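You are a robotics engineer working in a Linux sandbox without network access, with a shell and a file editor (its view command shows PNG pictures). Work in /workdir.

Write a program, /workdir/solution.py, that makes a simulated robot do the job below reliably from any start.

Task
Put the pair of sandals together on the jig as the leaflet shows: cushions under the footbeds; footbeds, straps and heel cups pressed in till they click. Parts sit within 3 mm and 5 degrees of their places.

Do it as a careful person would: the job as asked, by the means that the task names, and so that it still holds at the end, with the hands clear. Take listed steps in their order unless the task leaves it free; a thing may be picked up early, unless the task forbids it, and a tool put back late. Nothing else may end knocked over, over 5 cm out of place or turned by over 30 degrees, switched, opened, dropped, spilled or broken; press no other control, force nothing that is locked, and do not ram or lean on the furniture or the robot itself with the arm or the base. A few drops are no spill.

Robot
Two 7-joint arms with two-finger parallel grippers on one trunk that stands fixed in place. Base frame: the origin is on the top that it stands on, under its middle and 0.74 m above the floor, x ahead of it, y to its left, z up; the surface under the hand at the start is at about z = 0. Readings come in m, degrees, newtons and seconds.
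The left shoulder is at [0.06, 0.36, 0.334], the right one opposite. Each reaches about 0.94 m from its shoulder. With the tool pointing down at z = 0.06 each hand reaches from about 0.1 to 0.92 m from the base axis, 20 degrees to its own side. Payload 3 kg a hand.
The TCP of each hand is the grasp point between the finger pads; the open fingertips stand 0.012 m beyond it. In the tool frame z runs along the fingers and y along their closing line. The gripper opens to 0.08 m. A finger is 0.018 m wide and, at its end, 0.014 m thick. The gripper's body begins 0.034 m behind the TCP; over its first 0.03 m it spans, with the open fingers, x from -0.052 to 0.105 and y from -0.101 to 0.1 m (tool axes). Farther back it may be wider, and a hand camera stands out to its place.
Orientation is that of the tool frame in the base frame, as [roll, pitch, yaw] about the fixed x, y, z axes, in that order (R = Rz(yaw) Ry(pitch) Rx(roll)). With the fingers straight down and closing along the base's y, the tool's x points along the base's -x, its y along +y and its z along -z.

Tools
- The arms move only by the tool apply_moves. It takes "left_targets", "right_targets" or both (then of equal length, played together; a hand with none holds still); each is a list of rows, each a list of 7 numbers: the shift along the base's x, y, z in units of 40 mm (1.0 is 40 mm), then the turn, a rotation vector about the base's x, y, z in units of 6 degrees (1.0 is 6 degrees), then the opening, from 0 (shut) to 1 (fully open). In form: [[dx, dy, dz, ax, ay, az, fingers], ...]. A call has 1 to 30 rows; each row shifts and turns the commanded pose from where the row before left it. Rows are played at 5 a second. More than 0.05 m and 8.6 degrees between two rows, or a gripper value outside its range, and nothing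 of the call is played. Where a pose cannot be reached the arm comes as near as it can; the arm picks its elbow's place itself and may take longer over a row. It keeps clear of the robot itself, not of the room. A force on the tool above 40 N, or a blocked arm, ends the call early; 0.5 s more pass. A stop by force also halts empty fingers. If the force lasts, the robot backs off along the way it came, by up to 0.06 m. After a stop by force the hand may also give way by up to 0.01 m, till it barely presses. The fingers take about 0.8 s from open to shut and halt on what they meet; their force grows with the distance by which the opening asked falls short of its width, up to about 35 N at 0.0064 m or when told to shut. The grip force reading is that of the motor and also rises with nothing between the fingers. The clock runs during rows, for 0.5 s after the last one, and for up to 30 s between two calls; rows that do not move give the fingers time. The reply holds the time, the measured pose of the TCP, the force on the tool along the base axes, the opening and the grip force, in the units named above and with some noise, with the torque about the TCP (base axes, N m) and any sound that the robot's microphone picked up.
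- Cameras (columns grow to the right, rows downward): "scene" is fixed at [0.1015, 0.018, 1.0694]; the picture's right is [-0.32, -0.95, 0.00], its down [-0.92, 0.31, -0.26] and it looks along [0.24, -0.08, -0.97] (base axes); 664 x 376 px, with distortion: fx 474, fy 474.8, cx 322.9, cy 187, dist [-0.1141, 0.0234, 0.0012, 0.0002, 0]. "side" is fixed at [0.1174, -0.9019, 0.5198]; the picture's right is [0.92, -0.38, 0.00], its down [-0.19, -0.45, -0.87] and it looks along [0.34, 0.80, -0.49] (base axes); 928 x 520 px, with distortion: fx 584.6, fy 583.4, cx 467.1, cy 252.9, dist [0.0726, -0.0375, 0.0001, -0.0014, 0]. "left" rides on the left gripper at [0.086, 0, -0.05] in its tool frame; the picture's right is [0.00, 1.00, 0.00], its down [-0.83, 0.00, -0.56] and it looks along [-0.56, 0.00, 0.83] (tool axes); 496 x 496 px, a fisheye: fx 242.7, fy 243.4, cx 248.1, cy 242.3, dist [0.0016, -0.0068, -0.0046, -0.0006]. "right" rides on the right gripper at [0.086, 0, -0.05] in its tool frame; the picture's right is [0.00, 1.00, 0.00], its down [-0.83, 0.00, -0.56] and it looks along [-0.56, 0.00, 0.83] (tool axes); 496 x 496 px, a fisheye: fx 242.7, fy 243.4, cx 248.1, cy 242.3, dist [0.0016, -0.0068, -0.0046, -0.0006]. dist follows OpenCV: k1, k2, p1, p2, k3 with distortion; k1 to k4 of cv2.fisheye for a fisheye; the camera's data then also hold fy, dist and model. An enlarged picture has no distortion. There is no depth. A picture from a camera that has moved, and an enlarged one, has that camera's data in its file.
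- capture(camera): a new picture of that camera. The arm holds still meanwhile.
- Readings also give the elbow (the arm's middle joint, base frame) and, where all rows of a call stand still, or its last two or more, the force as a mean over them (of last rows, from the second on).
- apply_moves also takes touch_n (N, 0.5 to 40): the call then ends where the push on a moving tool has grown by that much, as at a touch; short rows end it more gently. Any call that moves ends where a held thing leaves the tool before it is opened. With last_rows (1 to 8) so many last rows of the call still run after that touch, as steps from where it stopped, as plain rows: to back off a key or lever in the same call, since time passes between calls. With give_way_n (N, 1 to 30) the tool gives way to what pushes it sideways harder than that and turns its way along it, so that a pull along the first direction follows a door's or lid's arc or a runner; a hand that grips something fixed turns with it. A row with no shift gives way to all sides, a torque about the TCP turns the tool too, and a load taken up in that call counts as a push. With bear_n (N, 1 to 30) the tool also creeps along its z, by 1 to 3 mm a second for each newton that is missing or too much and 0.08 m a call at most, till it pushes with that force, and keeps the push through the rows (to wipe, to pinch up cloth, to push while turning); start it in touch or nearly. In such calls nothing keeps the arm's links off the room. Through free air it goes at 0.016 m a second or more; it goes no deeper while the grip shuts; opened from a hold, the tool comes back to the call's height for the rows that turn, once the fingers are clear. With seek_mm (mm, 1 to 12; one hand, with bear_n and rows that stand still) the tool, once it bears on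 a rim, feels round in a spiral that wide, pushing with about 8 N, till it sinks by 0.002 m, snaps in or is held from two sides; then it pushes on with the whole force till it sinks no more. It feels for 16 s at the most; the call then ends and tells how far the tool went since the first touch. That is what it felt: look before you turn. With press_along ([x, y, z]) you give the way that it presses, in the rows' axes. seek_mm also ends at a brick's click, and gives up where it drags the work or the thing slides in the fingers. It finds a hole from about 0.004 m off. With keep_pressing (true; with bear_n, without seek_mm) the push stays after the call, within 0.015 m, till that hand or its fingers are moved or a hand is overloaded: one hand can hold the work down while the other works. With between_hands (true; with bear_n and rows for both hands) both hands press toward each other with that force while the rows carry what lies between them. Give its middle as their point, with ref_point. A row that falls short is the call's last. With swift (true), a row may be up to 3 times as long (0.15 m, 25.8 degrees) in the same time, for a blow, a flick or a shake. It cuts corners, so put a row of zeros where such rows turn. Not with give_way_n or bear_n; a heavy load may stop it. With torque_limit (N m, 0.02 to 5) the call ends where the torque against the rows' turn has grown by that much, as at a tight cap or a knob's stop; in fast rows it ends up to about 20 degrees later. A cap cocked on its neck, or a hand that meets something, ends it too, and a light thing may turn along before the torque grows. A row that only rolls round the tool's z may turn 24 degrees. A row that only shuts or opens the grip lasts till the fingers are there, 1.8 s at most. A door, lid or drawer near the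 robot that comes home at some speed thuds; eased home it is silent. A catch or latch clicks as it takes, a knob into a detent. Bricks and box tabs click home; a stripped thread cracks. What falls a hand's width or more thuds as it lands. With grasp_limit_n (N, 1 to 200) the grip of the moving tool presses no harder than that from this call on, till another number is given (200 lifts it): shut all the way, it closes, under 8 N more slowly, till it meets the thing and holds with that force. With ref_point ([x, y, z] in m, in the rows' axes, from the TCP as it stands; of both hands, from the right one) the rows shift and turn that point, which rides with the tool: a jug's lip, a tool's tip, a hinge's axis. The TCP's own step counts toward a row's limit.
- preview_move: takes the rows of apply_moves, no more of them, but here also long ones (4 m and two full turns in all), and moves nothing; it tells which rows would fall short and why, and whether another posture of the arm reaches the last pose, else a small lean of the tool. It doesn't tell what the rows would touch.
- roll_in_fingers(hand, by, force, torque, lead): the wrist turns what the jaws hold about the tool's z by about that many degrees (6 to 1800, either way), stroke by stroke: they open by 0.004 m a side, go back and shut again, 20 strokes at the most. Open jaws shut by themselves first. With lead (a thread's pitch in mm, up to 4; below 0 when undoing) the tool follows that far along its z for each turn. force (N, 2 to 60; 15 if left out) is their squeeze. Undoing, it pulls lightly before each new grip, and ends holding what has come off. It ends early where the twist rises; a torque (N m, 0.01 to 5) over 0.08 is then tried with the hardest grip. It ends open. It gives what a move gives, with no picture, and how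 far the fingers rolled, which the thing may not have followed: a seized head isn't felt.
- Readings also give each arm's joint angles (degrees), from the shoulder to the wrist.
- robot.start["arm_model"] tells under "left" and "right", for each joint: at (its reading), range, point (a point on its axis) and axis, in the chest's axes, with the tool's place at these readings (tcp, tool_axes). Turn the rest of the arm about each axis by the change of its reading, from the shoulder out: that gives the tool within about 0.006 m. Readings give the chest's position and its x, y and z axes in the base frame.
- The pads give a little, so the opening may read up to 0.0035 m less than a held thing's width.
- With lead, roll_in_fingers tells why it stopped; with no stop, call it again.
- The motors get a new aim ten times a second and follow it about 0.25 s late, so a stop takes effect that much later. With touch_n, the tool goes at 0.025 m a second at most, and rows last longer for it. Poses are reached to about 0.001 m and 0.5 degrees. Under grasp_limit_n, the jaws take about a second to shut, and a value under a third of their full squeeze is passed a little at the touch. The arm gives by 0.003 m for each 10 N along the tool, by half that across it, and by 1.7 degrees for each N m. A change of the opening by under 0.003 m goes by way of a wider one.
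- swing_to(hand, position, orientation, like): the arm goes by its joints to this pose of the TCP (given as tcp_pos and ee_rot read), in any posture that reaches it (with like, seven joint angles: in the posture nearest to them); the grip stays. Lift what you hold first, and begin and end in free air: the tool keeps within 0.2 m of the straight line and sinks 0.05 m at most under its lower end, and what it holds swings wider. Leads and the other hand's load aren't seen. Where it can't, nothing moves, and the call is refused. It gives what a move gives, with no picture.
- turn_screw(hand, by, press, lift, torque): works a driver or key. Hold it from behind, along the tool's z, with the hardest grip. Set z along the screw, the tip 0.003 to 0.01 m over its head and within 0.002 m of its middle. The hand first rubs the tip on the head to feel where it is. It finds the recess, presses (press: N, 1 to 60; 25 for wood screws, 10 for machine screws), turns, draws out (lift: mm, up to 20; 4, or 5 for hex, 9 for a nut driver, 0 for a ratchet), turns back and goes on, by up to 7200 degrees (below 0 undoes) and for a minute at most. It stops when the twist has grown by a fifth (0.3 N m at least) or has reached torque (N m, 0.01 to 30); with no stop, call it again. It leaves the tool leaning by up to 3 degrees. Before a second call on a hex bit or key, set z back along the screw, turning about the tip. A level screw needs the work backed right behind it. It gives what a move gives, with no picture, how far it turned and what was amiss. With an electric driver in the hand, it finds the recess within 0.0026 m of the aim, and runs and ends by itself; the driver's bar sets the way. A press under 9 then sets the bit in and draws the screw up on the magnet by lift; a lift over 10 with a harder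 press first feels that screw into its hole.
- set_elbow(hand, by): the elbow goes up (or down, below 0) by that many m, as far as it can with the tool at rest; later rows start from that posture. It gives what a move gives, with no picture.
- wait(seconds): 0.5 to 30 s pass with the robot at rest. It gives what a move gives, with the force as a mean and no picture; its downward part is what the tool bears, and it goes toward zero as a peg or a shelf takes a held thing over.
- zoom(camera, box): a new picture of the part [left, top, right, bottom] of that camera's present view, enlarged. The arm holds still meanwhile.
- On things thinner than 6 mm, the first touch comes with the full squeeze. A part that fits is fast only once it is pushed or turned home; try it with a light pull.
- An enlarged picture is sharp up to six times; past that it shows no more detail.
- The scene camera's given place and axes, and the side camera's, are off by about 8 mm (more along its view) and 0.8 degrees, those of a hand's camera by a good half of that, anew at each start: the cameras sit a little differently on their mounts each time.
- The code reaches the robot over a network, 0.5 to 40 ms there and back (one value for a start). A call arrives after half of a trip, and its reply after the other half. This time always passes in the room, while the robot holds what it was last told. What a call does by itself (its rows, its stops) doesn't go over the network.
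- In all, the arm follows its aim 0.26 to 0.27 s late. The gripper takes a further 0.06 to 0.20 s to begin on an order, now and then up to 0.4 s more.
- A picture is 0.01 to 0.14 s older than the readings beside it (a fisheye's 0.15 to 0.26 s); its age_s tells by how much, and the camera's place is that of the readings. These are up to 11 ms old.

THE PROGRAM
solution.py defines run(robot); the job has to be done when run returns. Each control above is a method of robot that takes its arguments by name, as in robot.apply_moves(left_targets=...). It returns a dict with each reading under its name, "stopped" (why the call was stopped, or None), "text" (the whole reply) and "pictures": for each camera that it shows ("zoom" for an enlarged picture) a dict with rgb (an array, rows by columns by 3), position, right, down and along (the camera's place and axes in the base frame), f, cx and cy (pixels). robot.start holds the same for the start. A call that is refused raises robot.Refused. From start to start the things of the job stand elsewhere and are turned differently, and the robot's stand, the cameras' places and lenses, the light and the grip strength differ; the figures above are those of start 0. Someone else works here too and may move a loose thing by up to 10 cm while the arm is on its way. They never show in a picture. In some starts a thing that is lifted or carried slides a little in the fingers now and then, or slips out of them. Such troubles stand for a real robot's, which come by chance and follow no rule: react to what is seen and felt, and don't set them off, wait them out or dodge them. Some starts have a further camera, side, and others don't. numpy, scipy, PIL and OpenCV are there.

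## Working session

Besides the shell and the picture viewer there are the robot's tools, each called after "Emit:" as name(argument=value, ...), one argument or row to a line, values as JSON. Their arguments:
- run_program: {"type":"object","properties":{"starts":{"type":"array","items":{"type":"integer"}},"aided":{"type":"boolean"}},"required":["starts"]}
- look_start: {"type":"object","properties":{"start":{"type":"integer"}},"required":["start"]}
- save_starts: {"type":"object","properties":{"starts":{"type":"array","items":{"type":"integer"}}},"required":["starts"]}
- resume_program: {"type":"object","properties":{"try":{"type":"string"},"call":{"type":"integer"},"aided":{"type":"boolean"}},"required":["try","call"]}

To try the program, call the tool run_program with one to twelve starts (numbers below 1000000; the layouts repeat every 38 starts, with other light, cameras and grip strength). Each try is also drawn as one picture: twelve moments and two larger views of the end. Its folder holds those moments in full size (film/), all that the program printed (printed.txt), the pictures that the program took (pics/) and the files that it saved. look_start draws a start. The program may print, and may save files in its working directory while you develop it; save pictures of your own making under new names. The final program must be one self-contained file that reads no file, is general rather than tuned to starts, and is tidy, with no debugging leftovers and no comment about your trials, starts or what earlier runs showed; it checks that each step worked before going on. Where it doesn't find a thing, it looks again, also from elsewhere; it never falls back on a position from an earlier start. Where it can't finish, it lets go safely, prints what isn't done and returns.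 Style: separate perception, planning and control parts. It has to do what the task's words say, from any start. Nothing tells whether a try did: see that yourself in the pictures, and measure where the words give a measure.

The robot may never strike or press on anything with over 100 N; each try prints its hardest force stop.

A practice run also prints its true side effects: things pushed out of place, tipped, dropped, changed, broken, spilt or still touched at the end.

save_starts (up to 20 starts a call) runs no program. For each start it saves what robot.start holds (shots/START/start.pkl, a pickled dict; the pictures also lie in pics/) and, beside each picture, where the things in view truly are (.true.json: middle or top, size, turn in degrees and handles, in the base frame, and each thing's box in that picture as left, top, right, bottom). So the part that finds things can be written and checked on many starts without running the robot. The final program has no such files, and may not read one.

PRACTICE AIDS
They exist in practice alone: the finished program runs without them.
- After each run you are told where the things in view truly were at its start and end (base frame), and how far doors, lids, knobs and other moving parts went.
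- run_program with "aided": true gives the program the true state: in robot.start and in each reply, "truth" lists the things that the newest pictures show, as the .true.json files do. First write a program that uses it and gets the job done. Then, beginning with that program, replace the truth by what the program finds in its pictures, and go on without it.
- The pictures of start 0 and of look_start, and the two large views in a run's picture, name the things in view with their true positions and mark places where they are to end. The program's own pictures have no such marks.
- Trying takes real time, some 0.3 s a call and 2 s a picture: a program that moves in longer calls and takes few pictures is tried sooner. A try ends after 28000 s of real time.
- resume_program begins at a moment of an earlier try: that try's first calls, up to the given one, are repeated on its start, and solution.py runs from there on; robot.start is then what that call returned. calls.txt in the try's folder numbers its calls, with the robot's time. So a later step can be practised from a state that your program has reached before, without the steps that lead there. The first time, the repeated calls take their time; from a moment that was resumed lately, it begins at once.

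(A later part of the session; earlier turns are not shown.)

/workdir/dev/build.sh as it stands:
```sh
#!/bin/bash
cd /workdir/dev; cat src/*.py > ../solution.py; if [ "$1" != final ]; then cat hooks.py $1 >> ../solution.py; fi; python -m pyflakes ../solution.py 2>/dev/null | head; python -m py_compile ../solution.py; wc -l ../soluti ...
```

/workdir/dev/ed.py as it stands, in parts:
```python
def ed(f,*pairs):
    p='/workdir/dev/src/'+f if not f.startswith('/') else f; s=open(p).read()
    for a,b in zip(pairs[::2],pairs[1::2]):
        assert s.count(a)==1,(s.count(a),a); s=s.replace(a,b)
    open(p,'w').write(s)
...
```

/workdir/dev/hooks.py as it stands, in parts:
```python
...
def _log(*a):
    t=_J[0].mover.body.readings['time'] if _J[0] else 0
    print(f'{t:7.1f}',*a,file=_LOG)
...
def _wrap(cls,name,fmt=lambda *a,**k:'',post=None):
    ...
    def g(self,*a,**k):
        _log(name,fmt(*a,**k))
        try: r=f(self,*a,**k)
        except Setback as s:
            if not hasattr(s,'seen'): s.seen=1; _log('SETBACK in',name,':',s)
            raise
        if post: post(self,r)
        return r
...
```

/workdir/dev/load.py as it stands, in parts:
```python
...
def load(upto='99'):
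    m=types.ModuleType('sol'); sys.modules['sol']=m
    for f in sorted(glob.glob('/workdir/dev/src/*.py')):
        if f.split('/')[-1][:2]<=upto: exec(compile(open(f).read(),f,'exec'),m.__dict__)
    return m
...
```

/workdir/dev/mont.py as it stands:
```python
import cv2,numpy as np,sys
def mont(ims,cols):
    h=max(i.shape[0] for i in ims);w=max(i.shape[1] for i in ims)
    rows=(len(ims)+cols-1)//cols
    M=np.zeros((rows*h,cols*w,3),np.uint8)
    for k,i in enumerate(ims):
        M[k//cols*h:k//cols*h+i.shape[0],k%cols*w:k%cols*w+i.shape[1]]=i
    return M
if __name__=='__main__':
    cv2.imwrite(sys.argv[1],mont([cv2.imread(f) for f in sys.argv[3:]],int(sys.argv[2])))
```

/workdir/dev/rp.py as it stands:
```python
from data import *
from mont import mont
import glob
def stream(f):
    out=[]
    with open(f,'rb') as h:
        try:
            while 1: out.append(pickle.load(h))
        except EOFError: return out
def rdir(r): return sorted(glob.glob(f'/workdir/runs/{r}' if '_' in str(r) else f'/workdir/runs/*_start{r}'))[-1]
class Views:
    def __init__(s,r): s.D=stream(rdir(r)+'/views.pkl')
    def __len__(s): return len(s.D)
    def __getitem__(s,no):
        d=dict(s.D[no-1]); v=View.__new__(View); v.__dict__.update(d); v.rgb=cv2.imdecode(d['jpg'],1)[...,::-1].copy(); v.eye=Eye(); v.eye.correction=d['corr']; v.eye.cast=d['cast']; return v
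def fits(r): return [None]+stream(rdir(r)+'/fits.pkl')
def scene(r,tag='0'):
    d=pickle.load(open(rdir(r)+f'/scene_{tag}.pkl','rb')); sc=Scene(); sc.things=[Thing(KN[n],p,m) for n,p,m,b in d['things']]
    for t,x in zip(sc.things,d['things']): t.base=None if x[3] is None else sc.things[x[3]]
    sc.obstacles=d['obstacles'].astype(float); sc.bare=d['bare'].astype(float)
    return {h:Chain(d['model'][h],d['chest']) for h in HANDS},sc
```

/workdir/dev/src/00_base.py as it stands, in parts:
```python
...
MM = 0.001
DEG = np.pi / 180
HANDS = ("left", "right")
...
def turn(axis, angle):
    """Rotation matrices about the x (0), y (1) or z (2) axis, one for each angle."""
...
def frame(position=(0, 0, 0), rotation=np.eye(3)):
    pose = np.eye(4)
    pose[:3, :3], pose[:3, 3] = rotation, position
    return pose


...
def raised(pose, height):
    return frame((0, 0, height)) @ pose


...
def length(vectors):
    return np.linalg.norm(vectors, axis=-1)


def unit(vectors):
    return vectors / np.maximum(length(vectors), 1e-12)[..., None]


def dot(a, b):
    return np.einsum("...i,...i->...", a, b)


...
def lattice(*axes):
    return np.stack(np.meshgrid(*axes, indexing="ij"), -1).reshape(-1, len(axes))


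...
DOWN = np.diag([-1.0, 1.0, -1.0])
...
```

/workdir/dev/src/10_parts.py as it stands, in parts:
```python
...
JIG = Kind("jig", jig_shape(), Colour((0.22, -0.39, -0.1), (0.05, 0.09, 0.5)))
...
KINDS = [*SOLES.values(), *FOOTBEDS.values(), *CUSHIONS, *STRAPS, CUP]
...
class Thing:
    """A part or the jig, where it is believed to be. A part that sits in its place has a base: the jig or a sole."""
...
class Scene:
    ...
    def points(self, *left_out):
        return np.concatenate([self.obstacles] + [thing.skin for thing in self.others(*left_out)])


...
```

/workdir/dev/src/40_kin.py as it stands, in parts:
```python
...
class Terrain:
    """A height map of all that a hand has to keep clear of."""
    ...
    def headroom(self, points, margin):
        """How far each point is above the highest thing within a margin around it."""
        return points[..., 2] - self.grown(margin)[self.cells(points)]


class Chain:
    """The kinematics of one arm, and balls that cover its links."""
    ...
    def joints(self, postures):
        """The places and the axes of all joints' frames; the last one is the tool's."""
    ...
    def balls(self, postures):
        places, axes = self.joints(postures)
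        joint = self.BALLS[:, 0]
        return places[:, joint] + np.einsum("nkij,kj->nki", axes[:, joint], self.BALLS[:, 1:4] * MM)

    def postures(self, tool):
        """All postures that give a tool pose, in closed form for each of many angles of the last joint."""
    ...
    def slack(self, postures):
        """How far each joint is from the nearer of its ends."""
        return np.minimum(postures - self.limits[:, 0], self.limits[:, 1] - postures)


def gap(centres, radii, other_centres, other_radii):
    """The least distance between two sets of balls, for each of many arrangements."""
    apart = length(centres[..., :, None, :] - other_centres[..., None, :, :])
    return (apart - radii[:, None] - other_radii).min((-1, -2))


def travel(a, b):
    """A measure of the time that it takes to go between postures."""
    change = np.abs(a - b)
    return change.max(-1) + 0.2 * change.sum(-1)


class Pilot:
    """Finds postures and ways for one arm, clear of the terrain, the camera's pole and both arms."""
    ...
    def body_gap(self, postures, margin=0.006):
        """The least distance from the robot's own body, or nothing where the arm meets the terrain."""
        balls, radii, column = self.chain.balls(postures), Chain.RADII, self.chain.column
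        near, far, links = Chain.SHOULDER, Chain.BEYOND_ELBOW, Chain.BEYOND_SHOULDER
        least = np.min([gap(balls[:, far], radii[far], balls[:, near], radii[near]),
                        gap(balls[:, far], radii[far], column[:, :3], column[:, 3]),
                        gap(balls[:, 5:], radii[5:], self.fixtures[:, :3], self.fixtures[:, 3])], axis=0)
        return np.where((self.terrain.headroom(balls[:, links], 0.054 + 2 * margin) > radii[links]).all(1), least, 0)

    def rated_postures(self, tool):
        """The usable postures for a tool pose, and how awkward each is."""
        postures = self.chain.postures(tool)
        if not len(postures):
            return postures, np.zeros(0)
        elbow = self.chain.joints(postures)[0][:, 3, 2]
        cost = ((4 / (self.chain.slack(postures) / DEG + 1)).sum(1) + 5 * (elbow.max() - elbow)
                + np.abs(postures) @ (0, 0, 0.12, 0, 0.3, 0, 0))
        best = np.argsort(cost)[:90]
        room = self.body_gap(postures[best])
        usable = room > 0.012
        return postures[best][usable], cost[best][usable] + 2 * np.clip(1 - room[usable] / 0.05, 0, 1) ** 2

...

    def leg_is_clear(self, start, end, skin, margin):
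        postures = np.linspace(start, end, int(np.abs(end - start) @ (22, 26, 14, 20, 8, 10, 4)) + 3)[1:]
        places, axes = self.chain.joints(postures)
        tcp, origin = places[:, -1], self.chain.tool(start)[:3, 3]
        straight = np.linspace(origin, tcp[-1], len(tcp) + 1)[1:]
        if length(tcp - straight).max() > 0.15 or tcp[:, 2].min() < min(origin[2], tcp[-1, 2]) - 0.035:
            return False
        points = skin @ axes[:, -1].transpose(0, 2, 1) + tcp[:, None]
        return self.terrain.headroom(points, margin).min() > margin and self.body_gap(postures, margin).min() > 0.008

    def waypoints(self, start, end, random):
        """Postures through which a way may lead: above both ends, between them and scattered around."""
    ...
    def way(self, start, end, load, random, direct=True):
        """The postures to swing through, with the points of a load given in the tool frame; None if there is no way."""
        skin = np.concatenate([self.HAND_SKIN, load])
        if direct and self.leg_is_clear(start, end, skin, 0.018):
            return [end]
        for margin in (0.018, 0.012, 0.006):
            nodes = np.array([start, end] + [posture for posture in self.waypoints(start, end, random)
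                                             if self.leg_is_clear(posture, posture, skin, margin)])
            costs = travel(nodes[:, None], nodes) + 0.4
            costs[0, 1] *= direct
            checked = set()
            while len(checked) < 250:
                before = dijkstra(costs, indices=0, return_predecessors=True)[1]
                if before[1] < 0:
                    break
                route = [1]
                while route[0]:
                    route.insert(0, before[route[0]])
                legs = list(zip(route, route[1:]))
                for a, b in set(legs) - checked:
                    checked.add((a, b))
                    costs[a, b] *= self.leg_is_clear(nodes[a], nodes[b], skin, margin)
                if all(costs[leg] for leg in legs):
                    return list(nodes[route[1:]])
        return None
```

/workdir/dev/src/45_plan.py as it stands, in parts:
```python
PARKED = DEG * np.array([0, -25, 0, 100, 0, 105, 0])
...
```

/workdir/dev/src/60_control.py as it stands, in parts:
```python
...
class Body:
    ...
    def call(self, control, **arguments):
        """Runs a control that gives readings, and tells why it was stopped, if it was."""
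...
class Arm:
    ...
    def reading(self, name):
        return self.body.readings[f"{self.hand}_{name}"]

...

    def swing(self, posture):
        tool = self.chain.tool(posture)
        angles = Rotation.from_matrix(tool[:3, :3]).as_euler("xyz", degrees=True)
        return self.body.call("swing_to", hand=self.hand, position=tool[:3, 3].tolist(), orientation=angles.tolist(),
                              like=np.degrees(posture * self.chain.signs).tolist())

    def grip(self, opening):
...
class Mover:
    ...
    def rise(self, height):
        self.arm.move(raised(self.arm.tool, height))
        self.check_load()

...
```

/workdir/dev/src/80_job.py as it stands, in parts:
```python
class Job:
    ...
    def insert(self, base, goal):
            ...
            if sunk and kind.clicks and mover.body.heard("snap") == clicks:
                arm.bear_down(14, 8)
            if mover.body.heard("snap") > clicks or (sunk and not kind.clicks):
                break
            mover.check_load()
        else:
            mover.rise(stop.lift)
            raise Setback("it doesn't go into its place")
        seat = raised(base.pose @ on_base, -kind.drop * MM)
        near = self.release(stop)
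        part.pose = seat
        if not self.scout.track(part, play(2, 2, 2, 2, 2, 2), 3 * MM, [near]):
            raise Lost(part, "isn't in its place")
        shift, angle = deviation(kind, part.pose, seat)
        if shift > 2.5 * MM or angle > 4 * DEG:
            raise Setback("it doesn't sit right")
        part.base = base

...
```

```bash
cd /workdir/dev; cat > x_swing.py <<'EOF'

def _run(robot):
    d=pickle.load(open('/workdir/runs/023_start1/scene_0.pkl','rb'))
    ch={h:Chain(d['model'][h],d['chest']) for h in HANDS}; c=ch['right']
    pts=np.concatenate([d['obstacles'].astype(float)]+[Thing({k.name:k for k in KINDS+[JIG]}[n],p).skin for n,p,m,b in d['things']]+[lattice(np.arange(.22,.46,.004),np.arange(-.5,-.28,.004),[.052])])
    pilot=Pilot(c,Terrain(pts),ch['left'],PARKED); rng=np.random.default_rng(1); out=[]
    R=robot.wait(seconds=.5); post=lambda:np.radians(R['right_joint angles'])*c.signs; t0=time.time()
    for _ in range(600):
        if len(out)>130 or time.time()-t0>300 or R['right_opening']<.01: break
        tool=frame((rng.uniform(.26,.45),rng.uniform(-.6,-.25),rng.uniform(.11,.2)),turn(2,rng.uniform(0,6.28))@DOWN@turn(1,rng.choice([0,rng.uniform(-.5,.5)])))
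        P=c.postures(tool)
        if not len(P): continue
        P=P[pilot.body_gap(P)>.03]
        if (P[:,5]<0).any(): P=P[P[:,5]<0]
        if not len(P): continue
        q=P[travel(P,post()).argmin()]
        for sh in (1,.5,.25):
            a=post(); b=a+sh*(q-a)
            if not pilot.leg_is_clear(a,b,Pilot.HAND_SKIN,.012): continue
            T=c.tool(b)
            try:
                R=robot.swing_to(hand='right',position=T[:3,3].tolist(),orientation=Rotation.from_matrix(T[:3,:3]).as_euler('xyz',degrees=True).tolist(),like=np.degrees(b*c.signs).tolist())
                out.append((a,b,1,post()))
                if sh==1 and b[5]<0 and len(out)<50:
                    q0=post(); R=robot.apply_moves(right_targets=[[0,0,.4,0,0,0,0]]*3); q1=post(); R=robot.apply_moves(right_targets=[[0,0,-.4,0,0,0,0]]*3)
                    _log((q0/DEG).round(),(q1/DEG).round(),(post()/DEG).round(),((R['right_tcp_pos']-T[:3,3])/MM).round(1),R['stopped'])
                break
            except robot.Refused as e: out.append((a,b,0,str(e)))
        pickle.dump(out,open('legs.pkl','wb'))
    print(sum(o[2] for o in out),len(out))
EOF
./build.sh x_swing.py; tail -32 hooks.py | head -30
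```

```text
1921 ../solution.py
    try: r=_call(self,control,**k)
    except Setback as s: _log('    REFUSED',control,k.get('position'),np.round(k.get('like',0)),s); raise
    R=self.readings; extra=[x for x in R['text'].split('\n') if not x.startswith(('left_','left joints','right_','right joints','chest','time','stopped','truth','stops so far'))]
    h=_J[0].mover.arm.hand
    if control!='wait' or r or extra:
        rows=k.get(h+'_targets'); d=f"{len(rows)}x {(np.sum(rows,0)[:3]*40).round(1)} f{rows[-1][6]*80:.0f}" if rows else ''
        _log('   ',control[:5],d,{a:b for a,b in k.items() if a.endswith(('_n','_mm'))} or '',R[h+'_tcp_pos'],'F',R[h+'_wrist_force'],'op',R[h+'_opening'],(r or '').replace('stopped in ','').replace('the force on the tool changed by as much as was asked','TOUCH').split('; the comm')[0][:150],[e[:110] for e in extra] or '',np.round(R[h+'_joint angles']) if control=='swing_to' else '')
    return r
Body.call=_c
_run=run
def run(robot):
    global _START
    _START=robot.start
    class Proxy:
        def __getattr__(self,n):
            f=getattr(robot,n)
            if n in('start','Refused'): return f
            def g(**k):
                r=f(**k)
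                if 'truth' in r: _TRUTH[0]=r['truth']
                return r
            return g
    init=Job.__init__
    def _i(self,r): init(self,r); _J[0]=self
    Job.__init__=_i
    import threading,_thread
    dog=threading.Timer(2400,_thread.interrupt_main); dog.daemon=True; dog.start()
    dog2=threading.Timer(2500,lambda:os._exit(1)); dog2.daemon=True; dog2.start()
    try: _run(Proxy())
    except (Exception,KeyboardInterrupt): traceback.print_exc(file=_LOG); print(traceback.format_exc()[-900:])
```

Emit:
resume_program(
  try="023_start1",
  call=329,
)

```text
start 1: the program crashed; ended at 438 s after 59 calls; force stops 0; side effects: none; picture: runs/025_start1/film.png
truly, at the start (base frame, m): sandal jig middle [0.335, -0.39, 0.016], turned -90.0 degrees; left sandal sole middle [0.333, -0.214, 0.014], turned -1.0 degrees; heel cushion middle [0.258, -0.055, 0.005], turned -15.0 degrees; ball cushion middle [0.503, -0.05, 0.005], turned -38.0 degrees; right sandal sole middle [0.285, -0.575, 0.014], turned 5.0 degrees; heel cushion middle [0.354, -0.762, 0.005], turned -133.0 degrees; ball cushion middle [0.141, -0.672, 0.005], turned -12.0 degrees; left footbed middle [0.335, -0.122, 0.004], turned 0.0 degrees; toe strap middle [0.501, 0.013, 0.022], turned -101.0 degrees; instep strap middle [0.426, -0.061, 0.028], turned 92.0 degrees; ankle strap middle [0.489, -0.296, 0.032], turned 13.0 degrees; heel cup middle [0.517, -0.12, 0.026], turned 24.0 degrees; right footbed middle [0.465, -0.707, 0.004], turned 95.0 degrees; toe strap middle [0.278, -0.738, 0.022], turned 1.0 degrees; instep strap middle [0.495, -0.565, 0.028], turned -11.0 degrees; ankle strap middle [0.437, -0.56, 0.032], turned 8.0 degrees
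truly, at the end (base frame, m): sandal jig middle [0.335, -0.39, 0.016], turned -90.0 degrees; left sandal sole middle [0.342, -0.334, 0.035], turned 0.0 degrees; heel cushion middle [0.284, -0.335, 0.036], turned -26.0 degrees; ball cushion middle [0.382, -0.333, 0.036], turned 142.0 degrees; right sandal sole middle [0.343, -0.445, 0.035], turned 0.0 degrees; heel cushion middle [0.347, -0.542, 0.005], turned -57.0 degrees; ball cushion middle [0.141, -0.672, 0.005], turned -12.0 degrees; left footbed middle [0.335, -0.122, 0.004], turned 0.0 degrees; toe strap middle [0.501, 0.013, 0.022], turned -101.0 degrees; instep strap middle [0.426, -0.061, 0.028], turned 92.0 degrees; ankle strap middle [0.489, -0.296, 0.032], turned 13.0 degrees; heel cup middle [0.517, -0.12, 0.026], turned 24.0 degrees; right footbed middle [0.465, -0.707, 0.004], turned 95.0 degrees; toe strap middle [0.278, -0.738, 0.022], turned 1.0 degrees; instep strap middle [0.495, -0.565, 0.028], turned -11.0 degrees; ankle strap middle [0.437, -0.56, 0.032], turned 8.0 degrees
36 52
Traceback (most recent call last):
  File "solution.py", line 1891, in run
    _dump('end'); _log('END real',round(time.time()-_T0),'cpu',round(time.process_time()))
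    ~~~~~^^^^^^^
  File "solution.py", line 1848, in _dump
    j=_J[0]; sc=j.scene
                ^^^^^^^
AttributeError: 'NoneType' object has no attribute 'scene'
```

```bash
cd /workdir/dev; cat /workdir/runs/025_start1/dev.txt; cat > /tmp/c.py <<'EOF'
import sys; sys.path.insert(0,'/workdir/dev')
from rp import *
ch,sc=scene('023_start1'); c=ch['right']; np.set_printoptions(precision=0)
L=pickle.load(open('/workdir/runs/025_start1/legs.pkl','rb'))
for a,b,ok,e in sorted(L,key=lambda l:l[2]):
    Q=np.linspace(a,b,30); pl,ax=c.joints(Q); z=ax[:,-1,:,2]; tilt=np.degrees(np.arccos(-z[:,2].clip(-1,1)))
    print(ok,(a/DEG).astype(int),(b/DEG).astype(int),'tilt',tilt[[0,-1]],int(tilt.max()),'z',pl[[0,-1],-1,2]/MM,int(np.abs(e-b).max()/DEG) if ok else '')
EOF
timeout 100 python /tmp/c.py
```

```text
    0.0 [-107.  -14.   95.  150. -153.  -32.    7.] [ -92.   -9.   84.  149. -164.  -33.   20.] [-122.  -16.  110.  152. -146.  -27.   -0.] [ -0.8   0.8 -31.3] None
    0.0 [ -92.  -21.   96.  156. -134.  -29.   33.] [ -65.  -12.   76.  152. -158.  -33.   62.] [ -97.  -15.  105.  154. -145.  -26.   47.] [-0.3  0.  -0.3] None
    0.0 [ -73.  -14.   28.  159. -154.  -18.  -27.] [ -77.  -23.   31.  158. -151.  -29.  -30.] [ -77.  -15.   32.  160. -150.  -18.  -32.] [2.4 1.3 1.1] None
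0 [-72 -38  82 161  35  31  64] [-135  -15  157  138  156  -30  -65] tilt [20. 18.] 28 z [156. 127.] 
0 [-82 -29  75 156  45  41 -55] [ -84   15   87  151   -9   63 -117] tilt [ 0. 35.] 35 z [162. 132.] 
0 [-78  -4  76 154  15  51 -84] [  1   8  41 160 126 -29 -23] tilt [25. 19.] 24 z [123. 116.] 
0 [ -50  -28   28  171   32   38 -114] [-89  19  80 152 138 -30 -20] tilt [6. 0.] 20 z [172. 120.] 
0 [-105   -6   75  160   16   46  -21] [-98  13  75 148 154 -30  66] tilt [24.  0.] 26 z [100. 138.] 
0 [-61 -31  72 154  44  45  59] [-106   51   87  151  -59   68 -143] tilt [ 0. 16.] 32 z [182. 117.] 
0 [-76 -10  66 156 -79  13  -4] [ -88  -20   78  161 -136  -30  -11] tilt [34.  0.] 34 z [157. 127.] 
0 [ -83  -15   74  157 -112   -8   -3] [-21 -39  54 171  49  44  96] tilt [24.  1.] 36 z [135. 166.] 
0 [ -83  -15   74  157 -112   -8   -3] [-52 -27  64 164 -31  17  46] tilt [24. 36.] 36 z [135. 180.] 
0 [-67 -21  69 161 -72   5  22] [-85  -4  84 163 -70  22   7] tilt [35. 27.] 34 z [157.  94.] 
0 [ -97  -14  104  154 -144  -25   46] [-113   24   97  150 -109   21  -36] tilt [ 0. 37.] 37 z [111. 201.] 
0 [ -97  -14  104  154 -144  -25   46] [-105    4  101  152 -127   -2    5] tilt [ 0. 28.] 27 z [111. 153.] 
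0 [-15 -28   0 169   0  39   1] [  52   22  -52  138 -130  -30   96] tilt [0. 8.] 27 z [196. 112.] 
0 [ 15  -3 -22 154 -64   4  48] [  12    2  -38  156 -155  -30   36] tilt [27. 12.] 27 z [185. 133.] 
0 [ 15  -3 -22 154 -64   4  48] [  14    0  -30  155 -110  -13   42] tilt [27. 24.] 27 z [185. 154.] 
0 [ 11  -1 -23 154 -87  -4  45] [ 51 -29 -62 163 -43  40  15] tilt [27.  0.] 28 z [171. 165.] 
1 [-54  21   0 137   0  21 -53] [-48  19  39 145  59  -3 -62] tilt [ 0. 23.] 22 z [65. 98.] 1
1 [-48  19  39 145  57  -3 -61] [-59 -15  48 160  22  31 -41] tilt [23.  0.] 22 z [ 97. 159.] 2
1 [-61 -16  50 160  24  32 -42] [   0  -24  -27  166  -14   37 -122] tilt [0. 3.] 2 z [159. 181.] 0
1 [   0  -24  -27  166  -15   37 -121] [-91 -30  73 165  53  36  21] tilt [3. 0.] 3 z [181. 134.] 2
1 [-89 -28  70 166  51  34  23] [-35 -55  64 166  59  62  75] tilt [0. 2.] 2 z [133. 197.] 0
1 [-35 -55  64 166  59  62  76] [-34 -23  33 162  19  40 -32] tilt [2. 2.] 2 z [197. 193.] 0
1 [-34 -23  33 162  19  40 -31] [-72 -38  83 161  36  31  63] tilt [ 2. 20.] 20 z [192. 156.] 1
1 [-72 -38  82 161  35  31  64] [-104  -26  120  150   95    0    0] tilt [20. 27.] 26 z [156. 123.] 3
1 [-100  -29  116  150   95    4    2] [-80 -26  73 156  42  39 -53] tilt [27.  0.] 26 z [123. 163.] 3
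1 [-82 -29  75 156  45  41 -55] [-83  -6  81 153  18  52 -86] tilt [ 0. 25.] 24 z [162. 123.] 5
1 [-78  -4  76 154  15  51 -84] [-38   1  58 157  70  10 -53] tilt [25. 22.] 24 z [123. 123.] 1
1 [-36   1  57 157  71  10 -54] [ -47  -28   25  171   29   37 -113] tilt [22.  6.] 21 z [123. 172.] 3
1 [ -50  -28   28  171   32   38 -114] [-69  -4  54 162  85   4 -67] tilt [ 6. 20.] 20 z [172. 130.] 4
1 [-64  -4  49 162  85   3 -67] [-65 -37  75 162  56  44   6] tilt [20.  0.] 21 z [130. 149.] 3
1 [-63 -34  73 163  53  42   8] [-77 -21  86 164  68  27 -20] tilt [0. 7.] 6 z [148. 103.] 2
1 [-78 -24  88 164  71  29 -22] [-110  -25   73  160   47   47    6] tilt [ 7. 11.] 11 z [103. 133.] 3
1 [-107  -23   71  160   44   45    9] [-106   -6   77  159   17   46  -22] tilt [11. 24.] 24 z [134. 100.] 2
1 [-105   -6   75  160   16   46  -21] [-101    3   75  154   85    7   22] tilt [24. 27.] 26 z [100. 137.] 5
1 [-96   2  70 154  85   8  22] [-62 -33  73 154  46  46  57] tilt [27.  0.] 26 z [137. 181.] 2
1 [-61 -31  72 154  44  45  59] [-84   9  79 153  -7  57 -41] tilt [ 0. 32.] 31 z [182. 113.] 2
1 [-82   7  78 153  -4  57 -43] [-77 -11  68 156 -80  13  -3] tilt [32. 34.] 34 z [114. 157.] 1
1 [-76 -10  66 156 -79  13  -4] [ -82  -15   72  158 -107   -8   -7] tilt [34. 24.] 34 z [157. 135.] 4
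1 [ -83  -15   74  157 -112   -8   -3] [-68 -21  69 161 -71   4  21] tilt [24. 35.] 34 z [135. 158.] 0
1 [-67 -21  69 161 -72   5  22] [-107  -11   97  149 -157  -30   12] tilt [35.  0.] 34 z [157. 144.] 5
1 [-122  -15  109  151 -146  -26    0] [ -90  -22   95  156 -131  -30   30] tilt [1. 0.] 0 z [113. 112.] 2
1 [ -97  -14  104  154 -144  -25   46] [ -74  -13   29  159 -152  -17  -29] tilt [ 0. 17.] 16 z [111. 161.] 1
1 [ -77  -14   32  159 -149  -18  -32] [ -90   11   69  158 -108   19  -39] tilt [17. 24.] 24 z [162.  91.] 0
1 [ -89   10   68  158 -108   19  -39] [-76 -31  41 166  30  43 102] tilt [24.  0.] 28 z [ 91. 197.] 0
1 [-76 -32  41 166  31  43 102] [-80  -2  44 157  13  25  69] tilt [0. 4.] 4 z [197. 127.] 2
1 [-78  -2  42 157  13  25  69] [-15 -28   0 169   0  38   0] tilt [4. 0.] 4 z [126. 196.] 0
1 [-15 -28   0 169   0  39   1] [ 18  -3 -25 154 -65   4  49] tilt [ 0. 27.] 26 z [196. 186.] 3
1 [ 15  -3 -22 154 -64   4  48] [ 14  -1 -26 154 -87  -4  45] tilt [27. 27.] 27 z [185. 172.] 3
1 [ 11  -1 -23 154 -87  -4  45] [ 31 -15 -42 159 -65  17  30] tilt [27. 25.] 28 z [171. 202.] 2
1 [ 28 -15 -40 159 -64  16  29] [ 40 -21 -77 157 -40  34  -8] tilt [25.  0.] 24 z [201. 145.] 1
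1 [ 41 -23 -78 157 -42  35  -6] [ 28 -48 -55 170 -49  54 -95] tilt [0. 0.] 3 z [145. 190.] 0
1 [ 28 -48 -55 170 -49  54 -94] [ 29  15 -57 142  12  43 -26] tilt [ 0. 15.] 16 z [189. 118.] 32
```

```bash
cd /workdir/dev; cat > /tmp/c.py <<'EOF'
import sys; sys.path.insert(0,'/workdir/dev')
from rp import *
ch,sc=scene('023_start1'); c=ch['right']; np.set_printoptions(precision=0)
L=pickle.load(open('/workdir/runs/025_start1/legs.pkl','rb'))
tree=cKDTree(sc.points()); F=[];Yv=[]
for a,b,ok,e in L:
    Q=np.linspace(a,b,60); pl,ax=c.joints(Q); R=ax[:,-1]; tcp=pl[:,-1]; t=np.linspace(0,1,60)[:,None]
    tilt=np.degrees(np.arccos(-R[:,2,2].clip(-1,1))); up=R[:,2,:]; z=R[:,:,2]
    ang=lambda u,v:np.degrees(np.arccos(dot(u,v).clip(-1,1)))
    rot=lambda k:Rotation.from_matrix(R@R[k].T).magnitude()/DEG
    v0=unit(tcp[1]-tcp[0])@R[0]
    f=dict(room=tree.query(tcp)[0].min(),roomend=tree.query(tcp[-1])[0],minz=tcp[:,2].min(),wrist=pl[:,4,2].min(),elbow=pl[:,3,2].min(),vx=v0[0],vy=abs(v0[1]),vz=v0[2],
      zdet=(ang(z,z[0])+ang(z,z[-1])).max()-ang(z[0],z[-1]),updet=(ang(up,up[0])+ang(up,up[-1])).max()-ang(up[0],up[-1]),rdet=(rot(0)+rot(-1)).max()-rot(0)[-1],
      znear=np.minimum(ang(z,z[0]),ang(z,z[-1])).max(),upnear=np.minimum(ang(up,up[0]),ang(up,up[-1])).max(),dz=ang(z[0],z[-1]),dup=ang(up[0],up[-1]),rot=rot(0)[-1],dist=length(tcp[-1]-tcp[0]),
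      dq=np.abs(a-b).max(),slack=c.slack(b).min(),x=tcp[-1,0],y=tcp[-1,1],z=tcp[-1,2],rsh=length(tcp[-1]-c.shoulder),rshmin=length(tcp-c.shoulder).min(),tiltmax=tilt.max(),tilte=tilt[-1],rise=tcp[-1,2]-tcp[0,2],dev=length(tcp-tcp[0]*(1-t)-tcp[-1]*t).max(),
      hand=(Pilot.HAND_SKIN@R.transpose(0,2,1)+tcp[:,None])[...,2].min(),handroom=tree.query((Pilot.HAND_SKIN@R.transpose(0,2,1)+tcp[:,None])[::4].reshape(-1,3))[0].min())
    for j in range(7): f[f'dq{j+1}']=abs(b[j]-a[j]); f[f'q{j+1}']=b[j]; f[f'aq{j+1}']=abs(b[j])
    F.append(f);Yv.append(ok)
Yv=np.array(Yv); res=[]
for k in F[0]:
    x=np.array([f[k] for f in F]); e,th=min((min(((x>th)!=Yv).sum(),((x<=th)!=Yv).sum()),th) for th in x); res.append((int(e),k,round(float(th),3)))
print(sorted(res)[:8], 'of',len(Yv),'refused',(Yv==0).sum())
EOF
timeout 200 python /tmp/c.py
```

```text
[(8, 'dev', 0.054), (8, 'dq6', 0.713), (9, 'aq5', 1.897), (9, 'dq5', 1.315), (9, 'zdet', 6.525), (10, 'rdet', 6.905), (10, 'upnear', 13.231), (10, 'znear', 15.777)] of 52 refused 16
```

```bash
cd /workdir/runs; awk '$1>=280 && $1<=294' 023_start3/dev.txt | cut -c1-170; for s in 11 4; do grep -B1 "sit right" 023_start$s/dev.txt | head -1; done; grep -h -A4 " release" 023_*/dev.txt | grep track; cd ../dev; n=$(grep -B1 "sit right" ../runs/023_start3/dev.txt | grep -o '#[0-9]*' | tr -d '#'); python - <<EOF
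from rp import *
V=Views('023_start3');f=fits('023_start3')
ims=[V[no].rgb[...,::-1] for no in f[$n]['views']+f[$n-1]['views']]
cv2.imwrite('/workdir/pics/m1.png',mont([np.ascontiguousarray(i) for i in ims],3))
EOF
```

```text
  283.4     swing   [0.3821, 0.0677, 0.1066] F [-0.4, -0.4, 0.5] op 0.0345   [ 40.   7.   2. 150.   0.  22. -18.]
  284.4   #32 measure_load ball cushion e0.95 c0.52 s0.87 d [-0.3  0.7 -0.7  0.1  0.3 -0. ] TRUE-err [ 0.5  0.3 -0.1] yaw 0.0 tilt 0.3/0 
  284.4   #33 track left sole e0.90 c0.79 s0.95 d [-0.1 -0.6 -0.2 -0.   0.  -0.3] TRUE-err [-0.   0.7 -0.1] yaw -0.2 tilt 0.1/0 
  286.0     apply 4x [  0.3  -1.6 -44.4] f0  [0.3831, 0.0657, 0.0621] F [0.3, -0.2, -0.4] op 0.0345   
  287.0   #34 measure_load ball cushion e0.91 c0.50 s0.87 d [-0.1  0.1  0.1  0.1  0.2 -0. ] TRUE-err [ 0.6  0.1 -0.1] yaw 0.0 tilt 0.1/1 
  287.0   #35 track left sole e0.84 c0.71 s0.76 d [-0.1  0.   0.1 -0.  -0.  -0. ] TRUE-err [-0.1  0.7  0. ] yaw -0.2 tilt 0.1/0 
  288.0     apply 1x [-0.8  0.5 -3.3] f0  [0.3822, 0.0663, 0.058] F [-1.5, 0.7, -0.8] op 0.0345   
  289.3     apply 4x [ 0.1 -0.1 -7. ] f0 {'touch_n': 5} [0.3821, 0.0659, 0.0535] F [0.2, 0.0, 3.3] op 0.0345   
  289.3 release 
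  290.2     apply 1x [0. 0. 0.] f50  [0.3821, 0.0661, 0.0536] F [-0.4, 0.1, -0.4] op 0.0472 row 1 (left hand): the force on the tool passed its limit at 40 N (the reading
  292.2     apply 2x [ 0.  0. 50.] f50  [0.3808, 0.0668, 0.1033] F [0.7, 0.2, -0.1] op 0.0502   
  293.2   #36 track ball cushion e0.84 c0.67 s0.67 d [-0.1  1.5  1.2 -3.6  2.  -0. ] TRUE-err [-0.1  1.5  1.7] yaw 0.0 tilt 4.1/0 
  293.2 SETBACK in insert : it doesn't sit right
  293.2 pick left ball cushion at [0.06 0.15 0.  ] hold (0, 0, 6.5) tilt 0 cost 3.9 lift 0.064
  467.0   #58 track heel cushion e0.85 c0.60 s0.62 d [ 1.1  0.9  1.3 -1.2  4.8  0. ] TRUE-err [0.7 1.7 1.4] yaw -0.0 tilt 4.7/0 
  449.6   #56 track heel cushion e0.82 c0.82 s0.69 d [ 1.2 -0.3  1.2 -4.3  2.2 -0. ] TRUE-err [1.7 0.4 1.2] yaw -0.0 tilt 4.8/0 
  204.8   #14 track left sole e0.87 c0.62 s0.95 d [-1.   0.2 -0.5 -0.1 -0.1 -0.1] TRUE-err [-0.1  0.7  0. ] yaw -0.1 tilt 0.1/0 
  238.8   #22 track right sole e0.88 c0.75 s0.93 d [-0.4  0.4 -0.5 -0.   0.   0.1] TRUE-err [ 0.  -0.2 -0. ] yaw 0.0 tilt 0.0/0 
  282.9   #32 track heel cushion e0.91 c0.85 s0.80 d [ 0.  -1.3  0.3 -2.6 -0.5 -0. ] TRUE-err [-0.4  0.5  0.9] yaw -0.0 tilt 2.8/0 
  317.9   #40 track ball cushion e0.90 c0.42 s0.79 d [ 0.7  0.7  0.5  1.7 -1.1  0. ] TRUE-err [ 0.1 -0.   0.9] yaw 0.0 tilt 1.9/0 
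  366.9   #46 track heel cushion e0.84 c0.96 s1.00 d [0.4 0.1 0.3 0.  0.  0. ] TRUE-err [ 0.3 -0.5 -0.2] yaw -0.0 tilt 0.1/0 
  394.6   #52 track heel cushion e0.84 c0.97 s1.00 d [-1.  -0.3  0.2  0.   0.   0. ] TRUE-err [-0.6 -0.5 -0.2] yaw -0.0 tilt 0.1/0 
  426.4   #58 track heel cushion e0.84 c0.97 s1.00 d [0.4 0.3 0.3 0.  0.  0. ] TRUE-err [-0.   0.3 -0.1] yaw -0.0 tilt 0.4/0 
  456.1   #64 track heel cushion e0.84 c0.96 s1.00 d [-0.7  0.1  0.1  0.   0.   0. ] TRUE-err [-0.1 -0.4 -0.4] yaw -0.0 tilt 0.2/0 
  504.0   #73 track heel cushion e0.84 c0.96 s1.00 d [0.8 0.2 0.3 0.  0.  0. ] TRUE-err [-0.2 -0.7 -0.1] yaw 0.0 tilt 0.3/0 
  533.3   #79 track heel cushion e0.84 c0.96 s1.00 d [0.3 0.3 0.2 0.  0.  0. ] TRUE-err [-0.1 -0.5 -0.3] yaw 0.0 tilt 0.0/0 
  560.8   #85 track heel cushion e0.84 c0.96 s1.00 d [-0.2  0.1  0.2  0.   0.   0. ] TRUE-err [ 0.6 -0.1 -0.3] yaw 0.0 tilt 0.1/0 
  591.6   #91 track heel cushion e0.84 c0.96 s1.00 d [-0.7  0.3  0.3  0.   0.   0. ] TRUE-err [-0.1 -0.1 -0.1] yaw 0.0 tilt 0.1/0 
  287.6   #12 track left sole e0.84 c0.84 s0.97 d [ 0.2  0.   0.1 -0.1 -0.2  0. ] TRUE-err [ 0.3 -0.4  0.2] yaw -0.2 tilt 0.2/0 
  312.7   #20 track right sole e0.85 c0.82 s0.98 d [-1.1 -0.7 -0.3  0.1 -0.2  0.1] TRUE-err [0.1 0.  0. ] yaw -0.1 tilt 0.3/0 
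  361.9   #34 track heel cushion e0.88 c0.83 s0.79 d [-0.5 -0.8  1.7  0.1  1.7  0. ] TRUE-err [ 0.4 -0.9  1.8] yaw -0.0 tilt 1.5/0 
  392.7   #42 track ball cushion e0.80 c0.54 s0.65 d [ 0.9  1.8  1.2 -2.9 -2.7 -0. ] TRUE-err [1.1 2.1 1.6] yaw 0.0 tilt 4.1/0 
  429.7   #48 track heel cushion e0.88 c0.96 s1.00 d [ 0.2 -0.5  0.2  0.   0.   0. ] TRUE-err [-0.3  0.6 -0.2] yaw -0.0 tilt 0.5/0 
  467.0   #58 track heel cushion e0.85 c0.60 s0.62 d [ 1.1  0.9  1.3 -1.2  4.8  0. ] TRUE-err [0.7 1.7 1.4] yaw -0.0 tilt 4.7/0 
  186.4   #10 track left sole e0.84 c0.81 s0.94 d [-0.3  1.6  0.1  0.  -0.1  0. ] TRUE-err [-0.3  0.1  0.1] yaw 0.0 tilt 0.1/0 
  224.7   #20 track right sole e0.91 c0.83 s0.88 d [-1.   0.  -0.1  0.1 -0.   0.2] TRUE-err [ 0.4 -0.   0.1] yaw 0.2 tilt 0.1/0 
  259.8   #28 track heel cushion e0.82 c0.92 s0.75 d [ 0.8 -0.4  1.2  1.2 -2.3 -0. ] TRUE-err [ 0.5 -0.2  1.7] yaw 0.0 tilt 2.7/0 
  293.2   #36 track ball cushion e0.84 c0.67 s0.67 d [-0.1  1.5  1.2 -3.6  2.  -0. ] TRUE-err [-0.1  1.5  1.7] yaw 0.0 tilt 4.1/0 
  225.3   #10 track left sole e0.85 c0.85 s0.90 d [-0.2 -0.1  0.1 -0.  -0.2  0.2] TRUE-err [-0.   0.1  0.1] yaw 0.1 tilt 0.2/0 
  301.5   #22 track right sole e0.79 c0.86 s0.90 d [ 0.2 -0.2 -0.5  0.  -0.1 -0.2] TRUE-err [ 0.1  0.2 -0.5] yaw -0.3 tilt 0.1/0 
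  336.9   #30 track heel cushion e0.89 c0.65 s0.77 d [ 0.5 -1.1  0.5 -1.7 -1.5  0. ] TRUE-err [ 0.5 -0.5  0.8] yaw 0.0 tilt 2.4/0 
  381.2   #42 track ball cushion e0.90 c0.75 s0.76 d [ 0.1  0.2  0.6  2.4 -3.2 -0. ] TRUE-err [-0.4 -1.5  1.7] yaw 0.0 tilt 4.1/0 
  418.3   #48 track heel cushion e0.86 c0.97 s1.00 d [-0.3 -0.4  0.3  0.   0.   0. ] TRUE-err [ 0.8  0.6 -0.1] yaw -0.0 tilt 0.2/0 
  449.6   #56 track heel cushion e0.82 c0.82 s0.69 d [ 1.2 -0.3  1.2 -4.3  2.2 -0. ] TRUE-err [1.7 0.4 1.2] yaw -0.0 tilt 4.8/0 
```

View /workdir/pics/m1.png

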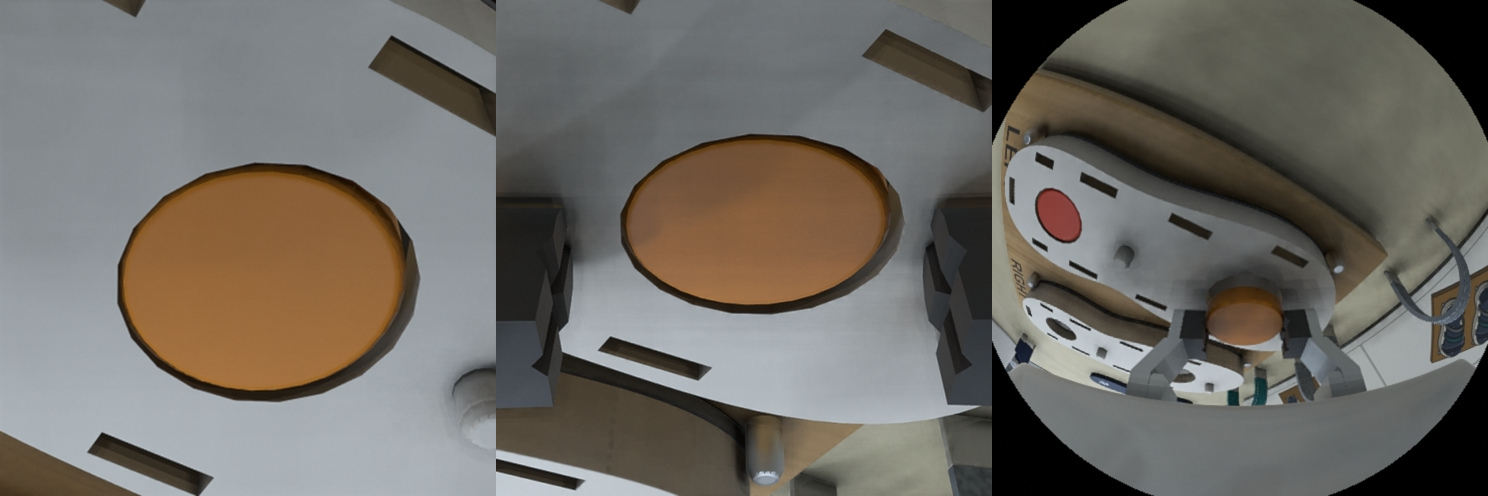

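```bash
cd /workdir/dev; rm x_swing.py; cat ed.py; python - <<'EOF'
from ed import *
ed('src/40_kin.py',
'''        """The least distance from the robot's own body, or nothing where the arm meets the terrain."""''','''        """The arm's least distance from the robot's own body and from the terrain."""''',
'''        least = np.min([gap(balls[:, far], radii[far], balls[:, near], radii[near]),
                        gap(balls[:, far], radii[far], column[:, :3], column[:, 3]),
                        gap(balls[:, 5:], radii[5:], self.fixtures[:, :3], self.fixtures[:, 3])], axis=0)
        return np.where((self.terrain.headroom(balls[:, links], 0.054 + 2 * margin) > radii[links]).all(1), least, 0)
''','''        return np.min([gap(balls[:, far], radii[far], balls[:, near], radii[near]),
                       gap(balls[:, far], radii[far], column[:, :3], column[:, 3]),
                       gap(balls[:, 5:], radii[5:], self.fixtures[:, :3], self.fixtures[:, 3]),
                       (self.terrain.headroom(balls[:, links], 0.054 + 2 * margin) - radii[links]).min(1) + 0.01], axis=0)
''',
'''+ np.abs(postures) @ (0, 0, 0.12, 0, 0.3, 0, 0))''','''+ np.abs(postures) @ (0, 0, 0.12, 0, 0.3, 0, 0) + 3 * (postures[:, 5] < 0))''',
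'''    def leg_is_clear(self, start, end, skin, margin):
        postures = np.linspace(start, end, int(np.abs(end - start) @ (22, 26, 14, 20, 8, 10, 4)) + 3)[1:]
        places, axes = self.chain.joints(postures)
        tcp, origin = places[:, -1], self.chain.tool(start)[:3, 3]
        straight = np.linspace(origin, tcp[-1], len(tcp) + 1)[1:]
        if length(tcp - straight).max() > 0.15 or tcp[:, 2].min() < min(origin[2], tcp[-1, 2]) - 0.035:
            return False
        points = skin @ axes[:, -1].transpose(0, 2, 1) + tcp[:, None]
        return self.terrain.headroom(points, margin).min() > margin and self.body_gap(postures, margin).min() > 0.008
''','''    def spare_room(self, postures, skin, margin):
        """For each posture, by how much the hand and the arm have more room than they need."""
        places, axes = self.chain.joints(postures)
        points = skin @ axes[:, -1].transpose(0, 2, 1) + places[:, -1:]
        return np.c_[self.terrain.headroom(points, margin).min(1) - margin, self.body_gap(postures, margin) - 0.008]

    def leg_is_clear(self, start, end, skin, margin, cramped=False):
        """Whether a swing is safe; a cramped one may start with too little room as long as it loses no more."""
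        postures = np.linspace(start, end, int(np.abs(end - start) @ (22, 26, 14, 20, 8, 10, 4)) + 3)
        tcp = self.chain.joints(postures)[0][:, -1]
        straight = np.linspace(tcp[0], tcp[-1], len(tcp))
        if length(tcp - straight).max() > 0.15 or tcp[:, 2].min() < straight[:, 2].min() - 0.035:
            return False
        room = self.spare_room(postures, skin, margin)
        return (room[1:] > cramped * np.minimum(np.maximum.accumulate(room)[:-1] - 2 * MM, 0)).all()
''',
'''        for margin in (0.018, 0.012, 0.006):
            nodes = np.array([start, end] + [posture for posture in self.waypoints(start, end, random)
                                             if self.leg_is_clear(posture, posture, skin, margin)])
''','''        for margin, cramped in ((0.018, False), (0.012, False), (0.006, False), (0.006, True)):
            nodes = self.waypoints(start, end, random)
            nodes = np.vstack([start, end, nodes[self.spare_room(nodes, skin, margin).min(1) > 0]])
''',
'''self.leg_is_clear(nodes[a], nodes[b], skin, margin)''','''self.leg_is_clear(nodes[a], nodes[b], skin, margin, cramped)''')
ed('src/60_control.py',
'''    def swing(self, posture):
        tool = self.chain.tool(posture)
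        angles = Rotation.from_matrix(tool[:3, :3]).as_euler("xyz", degrees=True)
        return self.body.call("swing_to", hand=self.hand, position=tool[:3, 3].tolist(), orientation=angles.tolist(),
                              like=np.degrees(posture * self.chain.signs).tolist())
''','''    def swing(self, posture, halvings=3):
        """Goes to a posture by the joints; where the robot refuses that, in halves."""
        tool = self.chain.tool(posture)
        angles = Rotation.from_matrix(tool[:3, :3]).as_euler("xyz", degrees=True)
        try:
            return self.body.call("swing_to", hand=self.hand, position=tool[:3, 3].tolist(), orientation=angles.tolist(),
                                  like=np.degrees(posture * self.chain.signs).tolist())
        except Setback:
            if not halvings:
                raise
        return self.swing((self.posture + posture) / 2, halvings - 1) or self.swing(posture, halvings - 1)
''')
ed('src/80_job.py',
'''        seat = raised(base.pose @ on_base, -kind.drop * MM)
''','''        if tips < 0.7 * MM:
            mover.rise(1.4 * MM - tips)
        seat = raised(base.pose @ on_base, -kind.drop * MM)
''',
'''        if shift > 2.5 * MM or angle > 4 * DEG:''','''        if max(shift, angle * kind.shape.radius) > 3 * MM:''')
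ed('hooks.py',"_log('SETBACK in',name,':',s)","_log('SETBACK in',name,':',s,np.round(_J[0].mover.arm.reading('joint angles')))")
EOF
./build.sh; cat t_plan.py
```

```text
def ed(f,*pairs):
    p='/workdir/dev/src/'+f if not f.startswith('/') else f; s=open(p).read()
    for a,b in zip(pairs[::2],pairs[1::2]):
        assert s.count(a)==1,(s.count(a),a); s=s.replace(a,b)
    open(p,'w').write(s)
def between(f,a,b,new):
    p='/workdir/dev/src/'+f; s=open(p).read(); i=s.index(a); j=s.index(b,i+1) if b else len(s)
    open(p,'w').write(s[:i]+new+s[j:])
1891 ../solution.py
from data import *
import time,sys
def scene_for(s):
    st=pickle.load(open(f'/workdir/shots/{s}/start.pkl','rb'))
    chains={h:Chain(st['arm_model'][h],st['chest position']) for h in HANDS}
    sc=Scene(); 
    for t in truth(s):
        k=tkind(t['name']); p=tpose(t)
        if t['tilt']>5: p=frame((*t['centre'][:2],0),turn(2,t['yaw']*DEG))@rests(k)[1]
        sc.things.append(Thing(k,p))
    j=sc.all_of(JIG)[0].middle
    an=[t.middle[0] for t in sc.all_of(STRAPS[2])]
    x0=max(.535,max(an)+.04) if s!=25 else .5
    P=lattice(np.arange(x0,x0+.15,.003),j[1]+np.arange(-.21,.21,.003)); W=lattice([.76],np.arange(-1,.7,.003),[1.])
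    sc.obstacles=np.r_[np.c_[P,(P[:,0]-x0)*1.73],W,lattice(np.arange(-.05,.08,.003),np.arange(-.04,.04,.003),[.1])]
    sc.bare=lattice(np.arange(.1,.66,.005),j[1]+np.arange(-.42,.42,.005),[0])
    return chains,sc
def desc(t): return f"{t.hand[0]}{t.part.kind.holds.index(t.hold) if t.hold is not t.part.kind.holds[0] else ''}{'/%d'%round(lean(t.pick.tool@frame(rotation=DOWN))/DEG) if t.pick.tool[2,2]>-.999 else ''}:{t.cost:.0f}"
if __name__=='__main__':
  for s in map(int,sys.argv[1:]):
    chains,sc=scene_for(s); t0=time.time(); o=[]
    for kind,side in STEPS:
        base=sc.base_for(kind,side); seat=seat_on(base,kind); parts=sc.loose(kind)
        if not parts: o.append('.'); continue
        t=cheapest(Planner(chains,sc,p).to_seat(p,seat) for p in parts); part=t.part if t else parts[0]
        if t: o.append(desc(t))
        else:
            r=Planner(chains,sc,part).relay(part,seat); o.append(f'RELAY[{desc(r)}]' if r else f'NONE[{kind.name} {part.middle[:2]}]')
        part.pose=seat; part.base=base
    print(s,' '.join(o),round(time.time()-t0),flush=True)Traceback (most recent call last):
  File "<stdin>", line 2, in <module>
  File "/workdir/dev/ed.py", line 2, in ed
    p='/workdir/dev/src/'+f if not f.startswith('/') else f; s=open(p).read()
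                                                               ~~~~^^^
FileNotFoundError: [Errno 2] No such file or directory: '/workdir/dev/src/src/40_kin.py'
```

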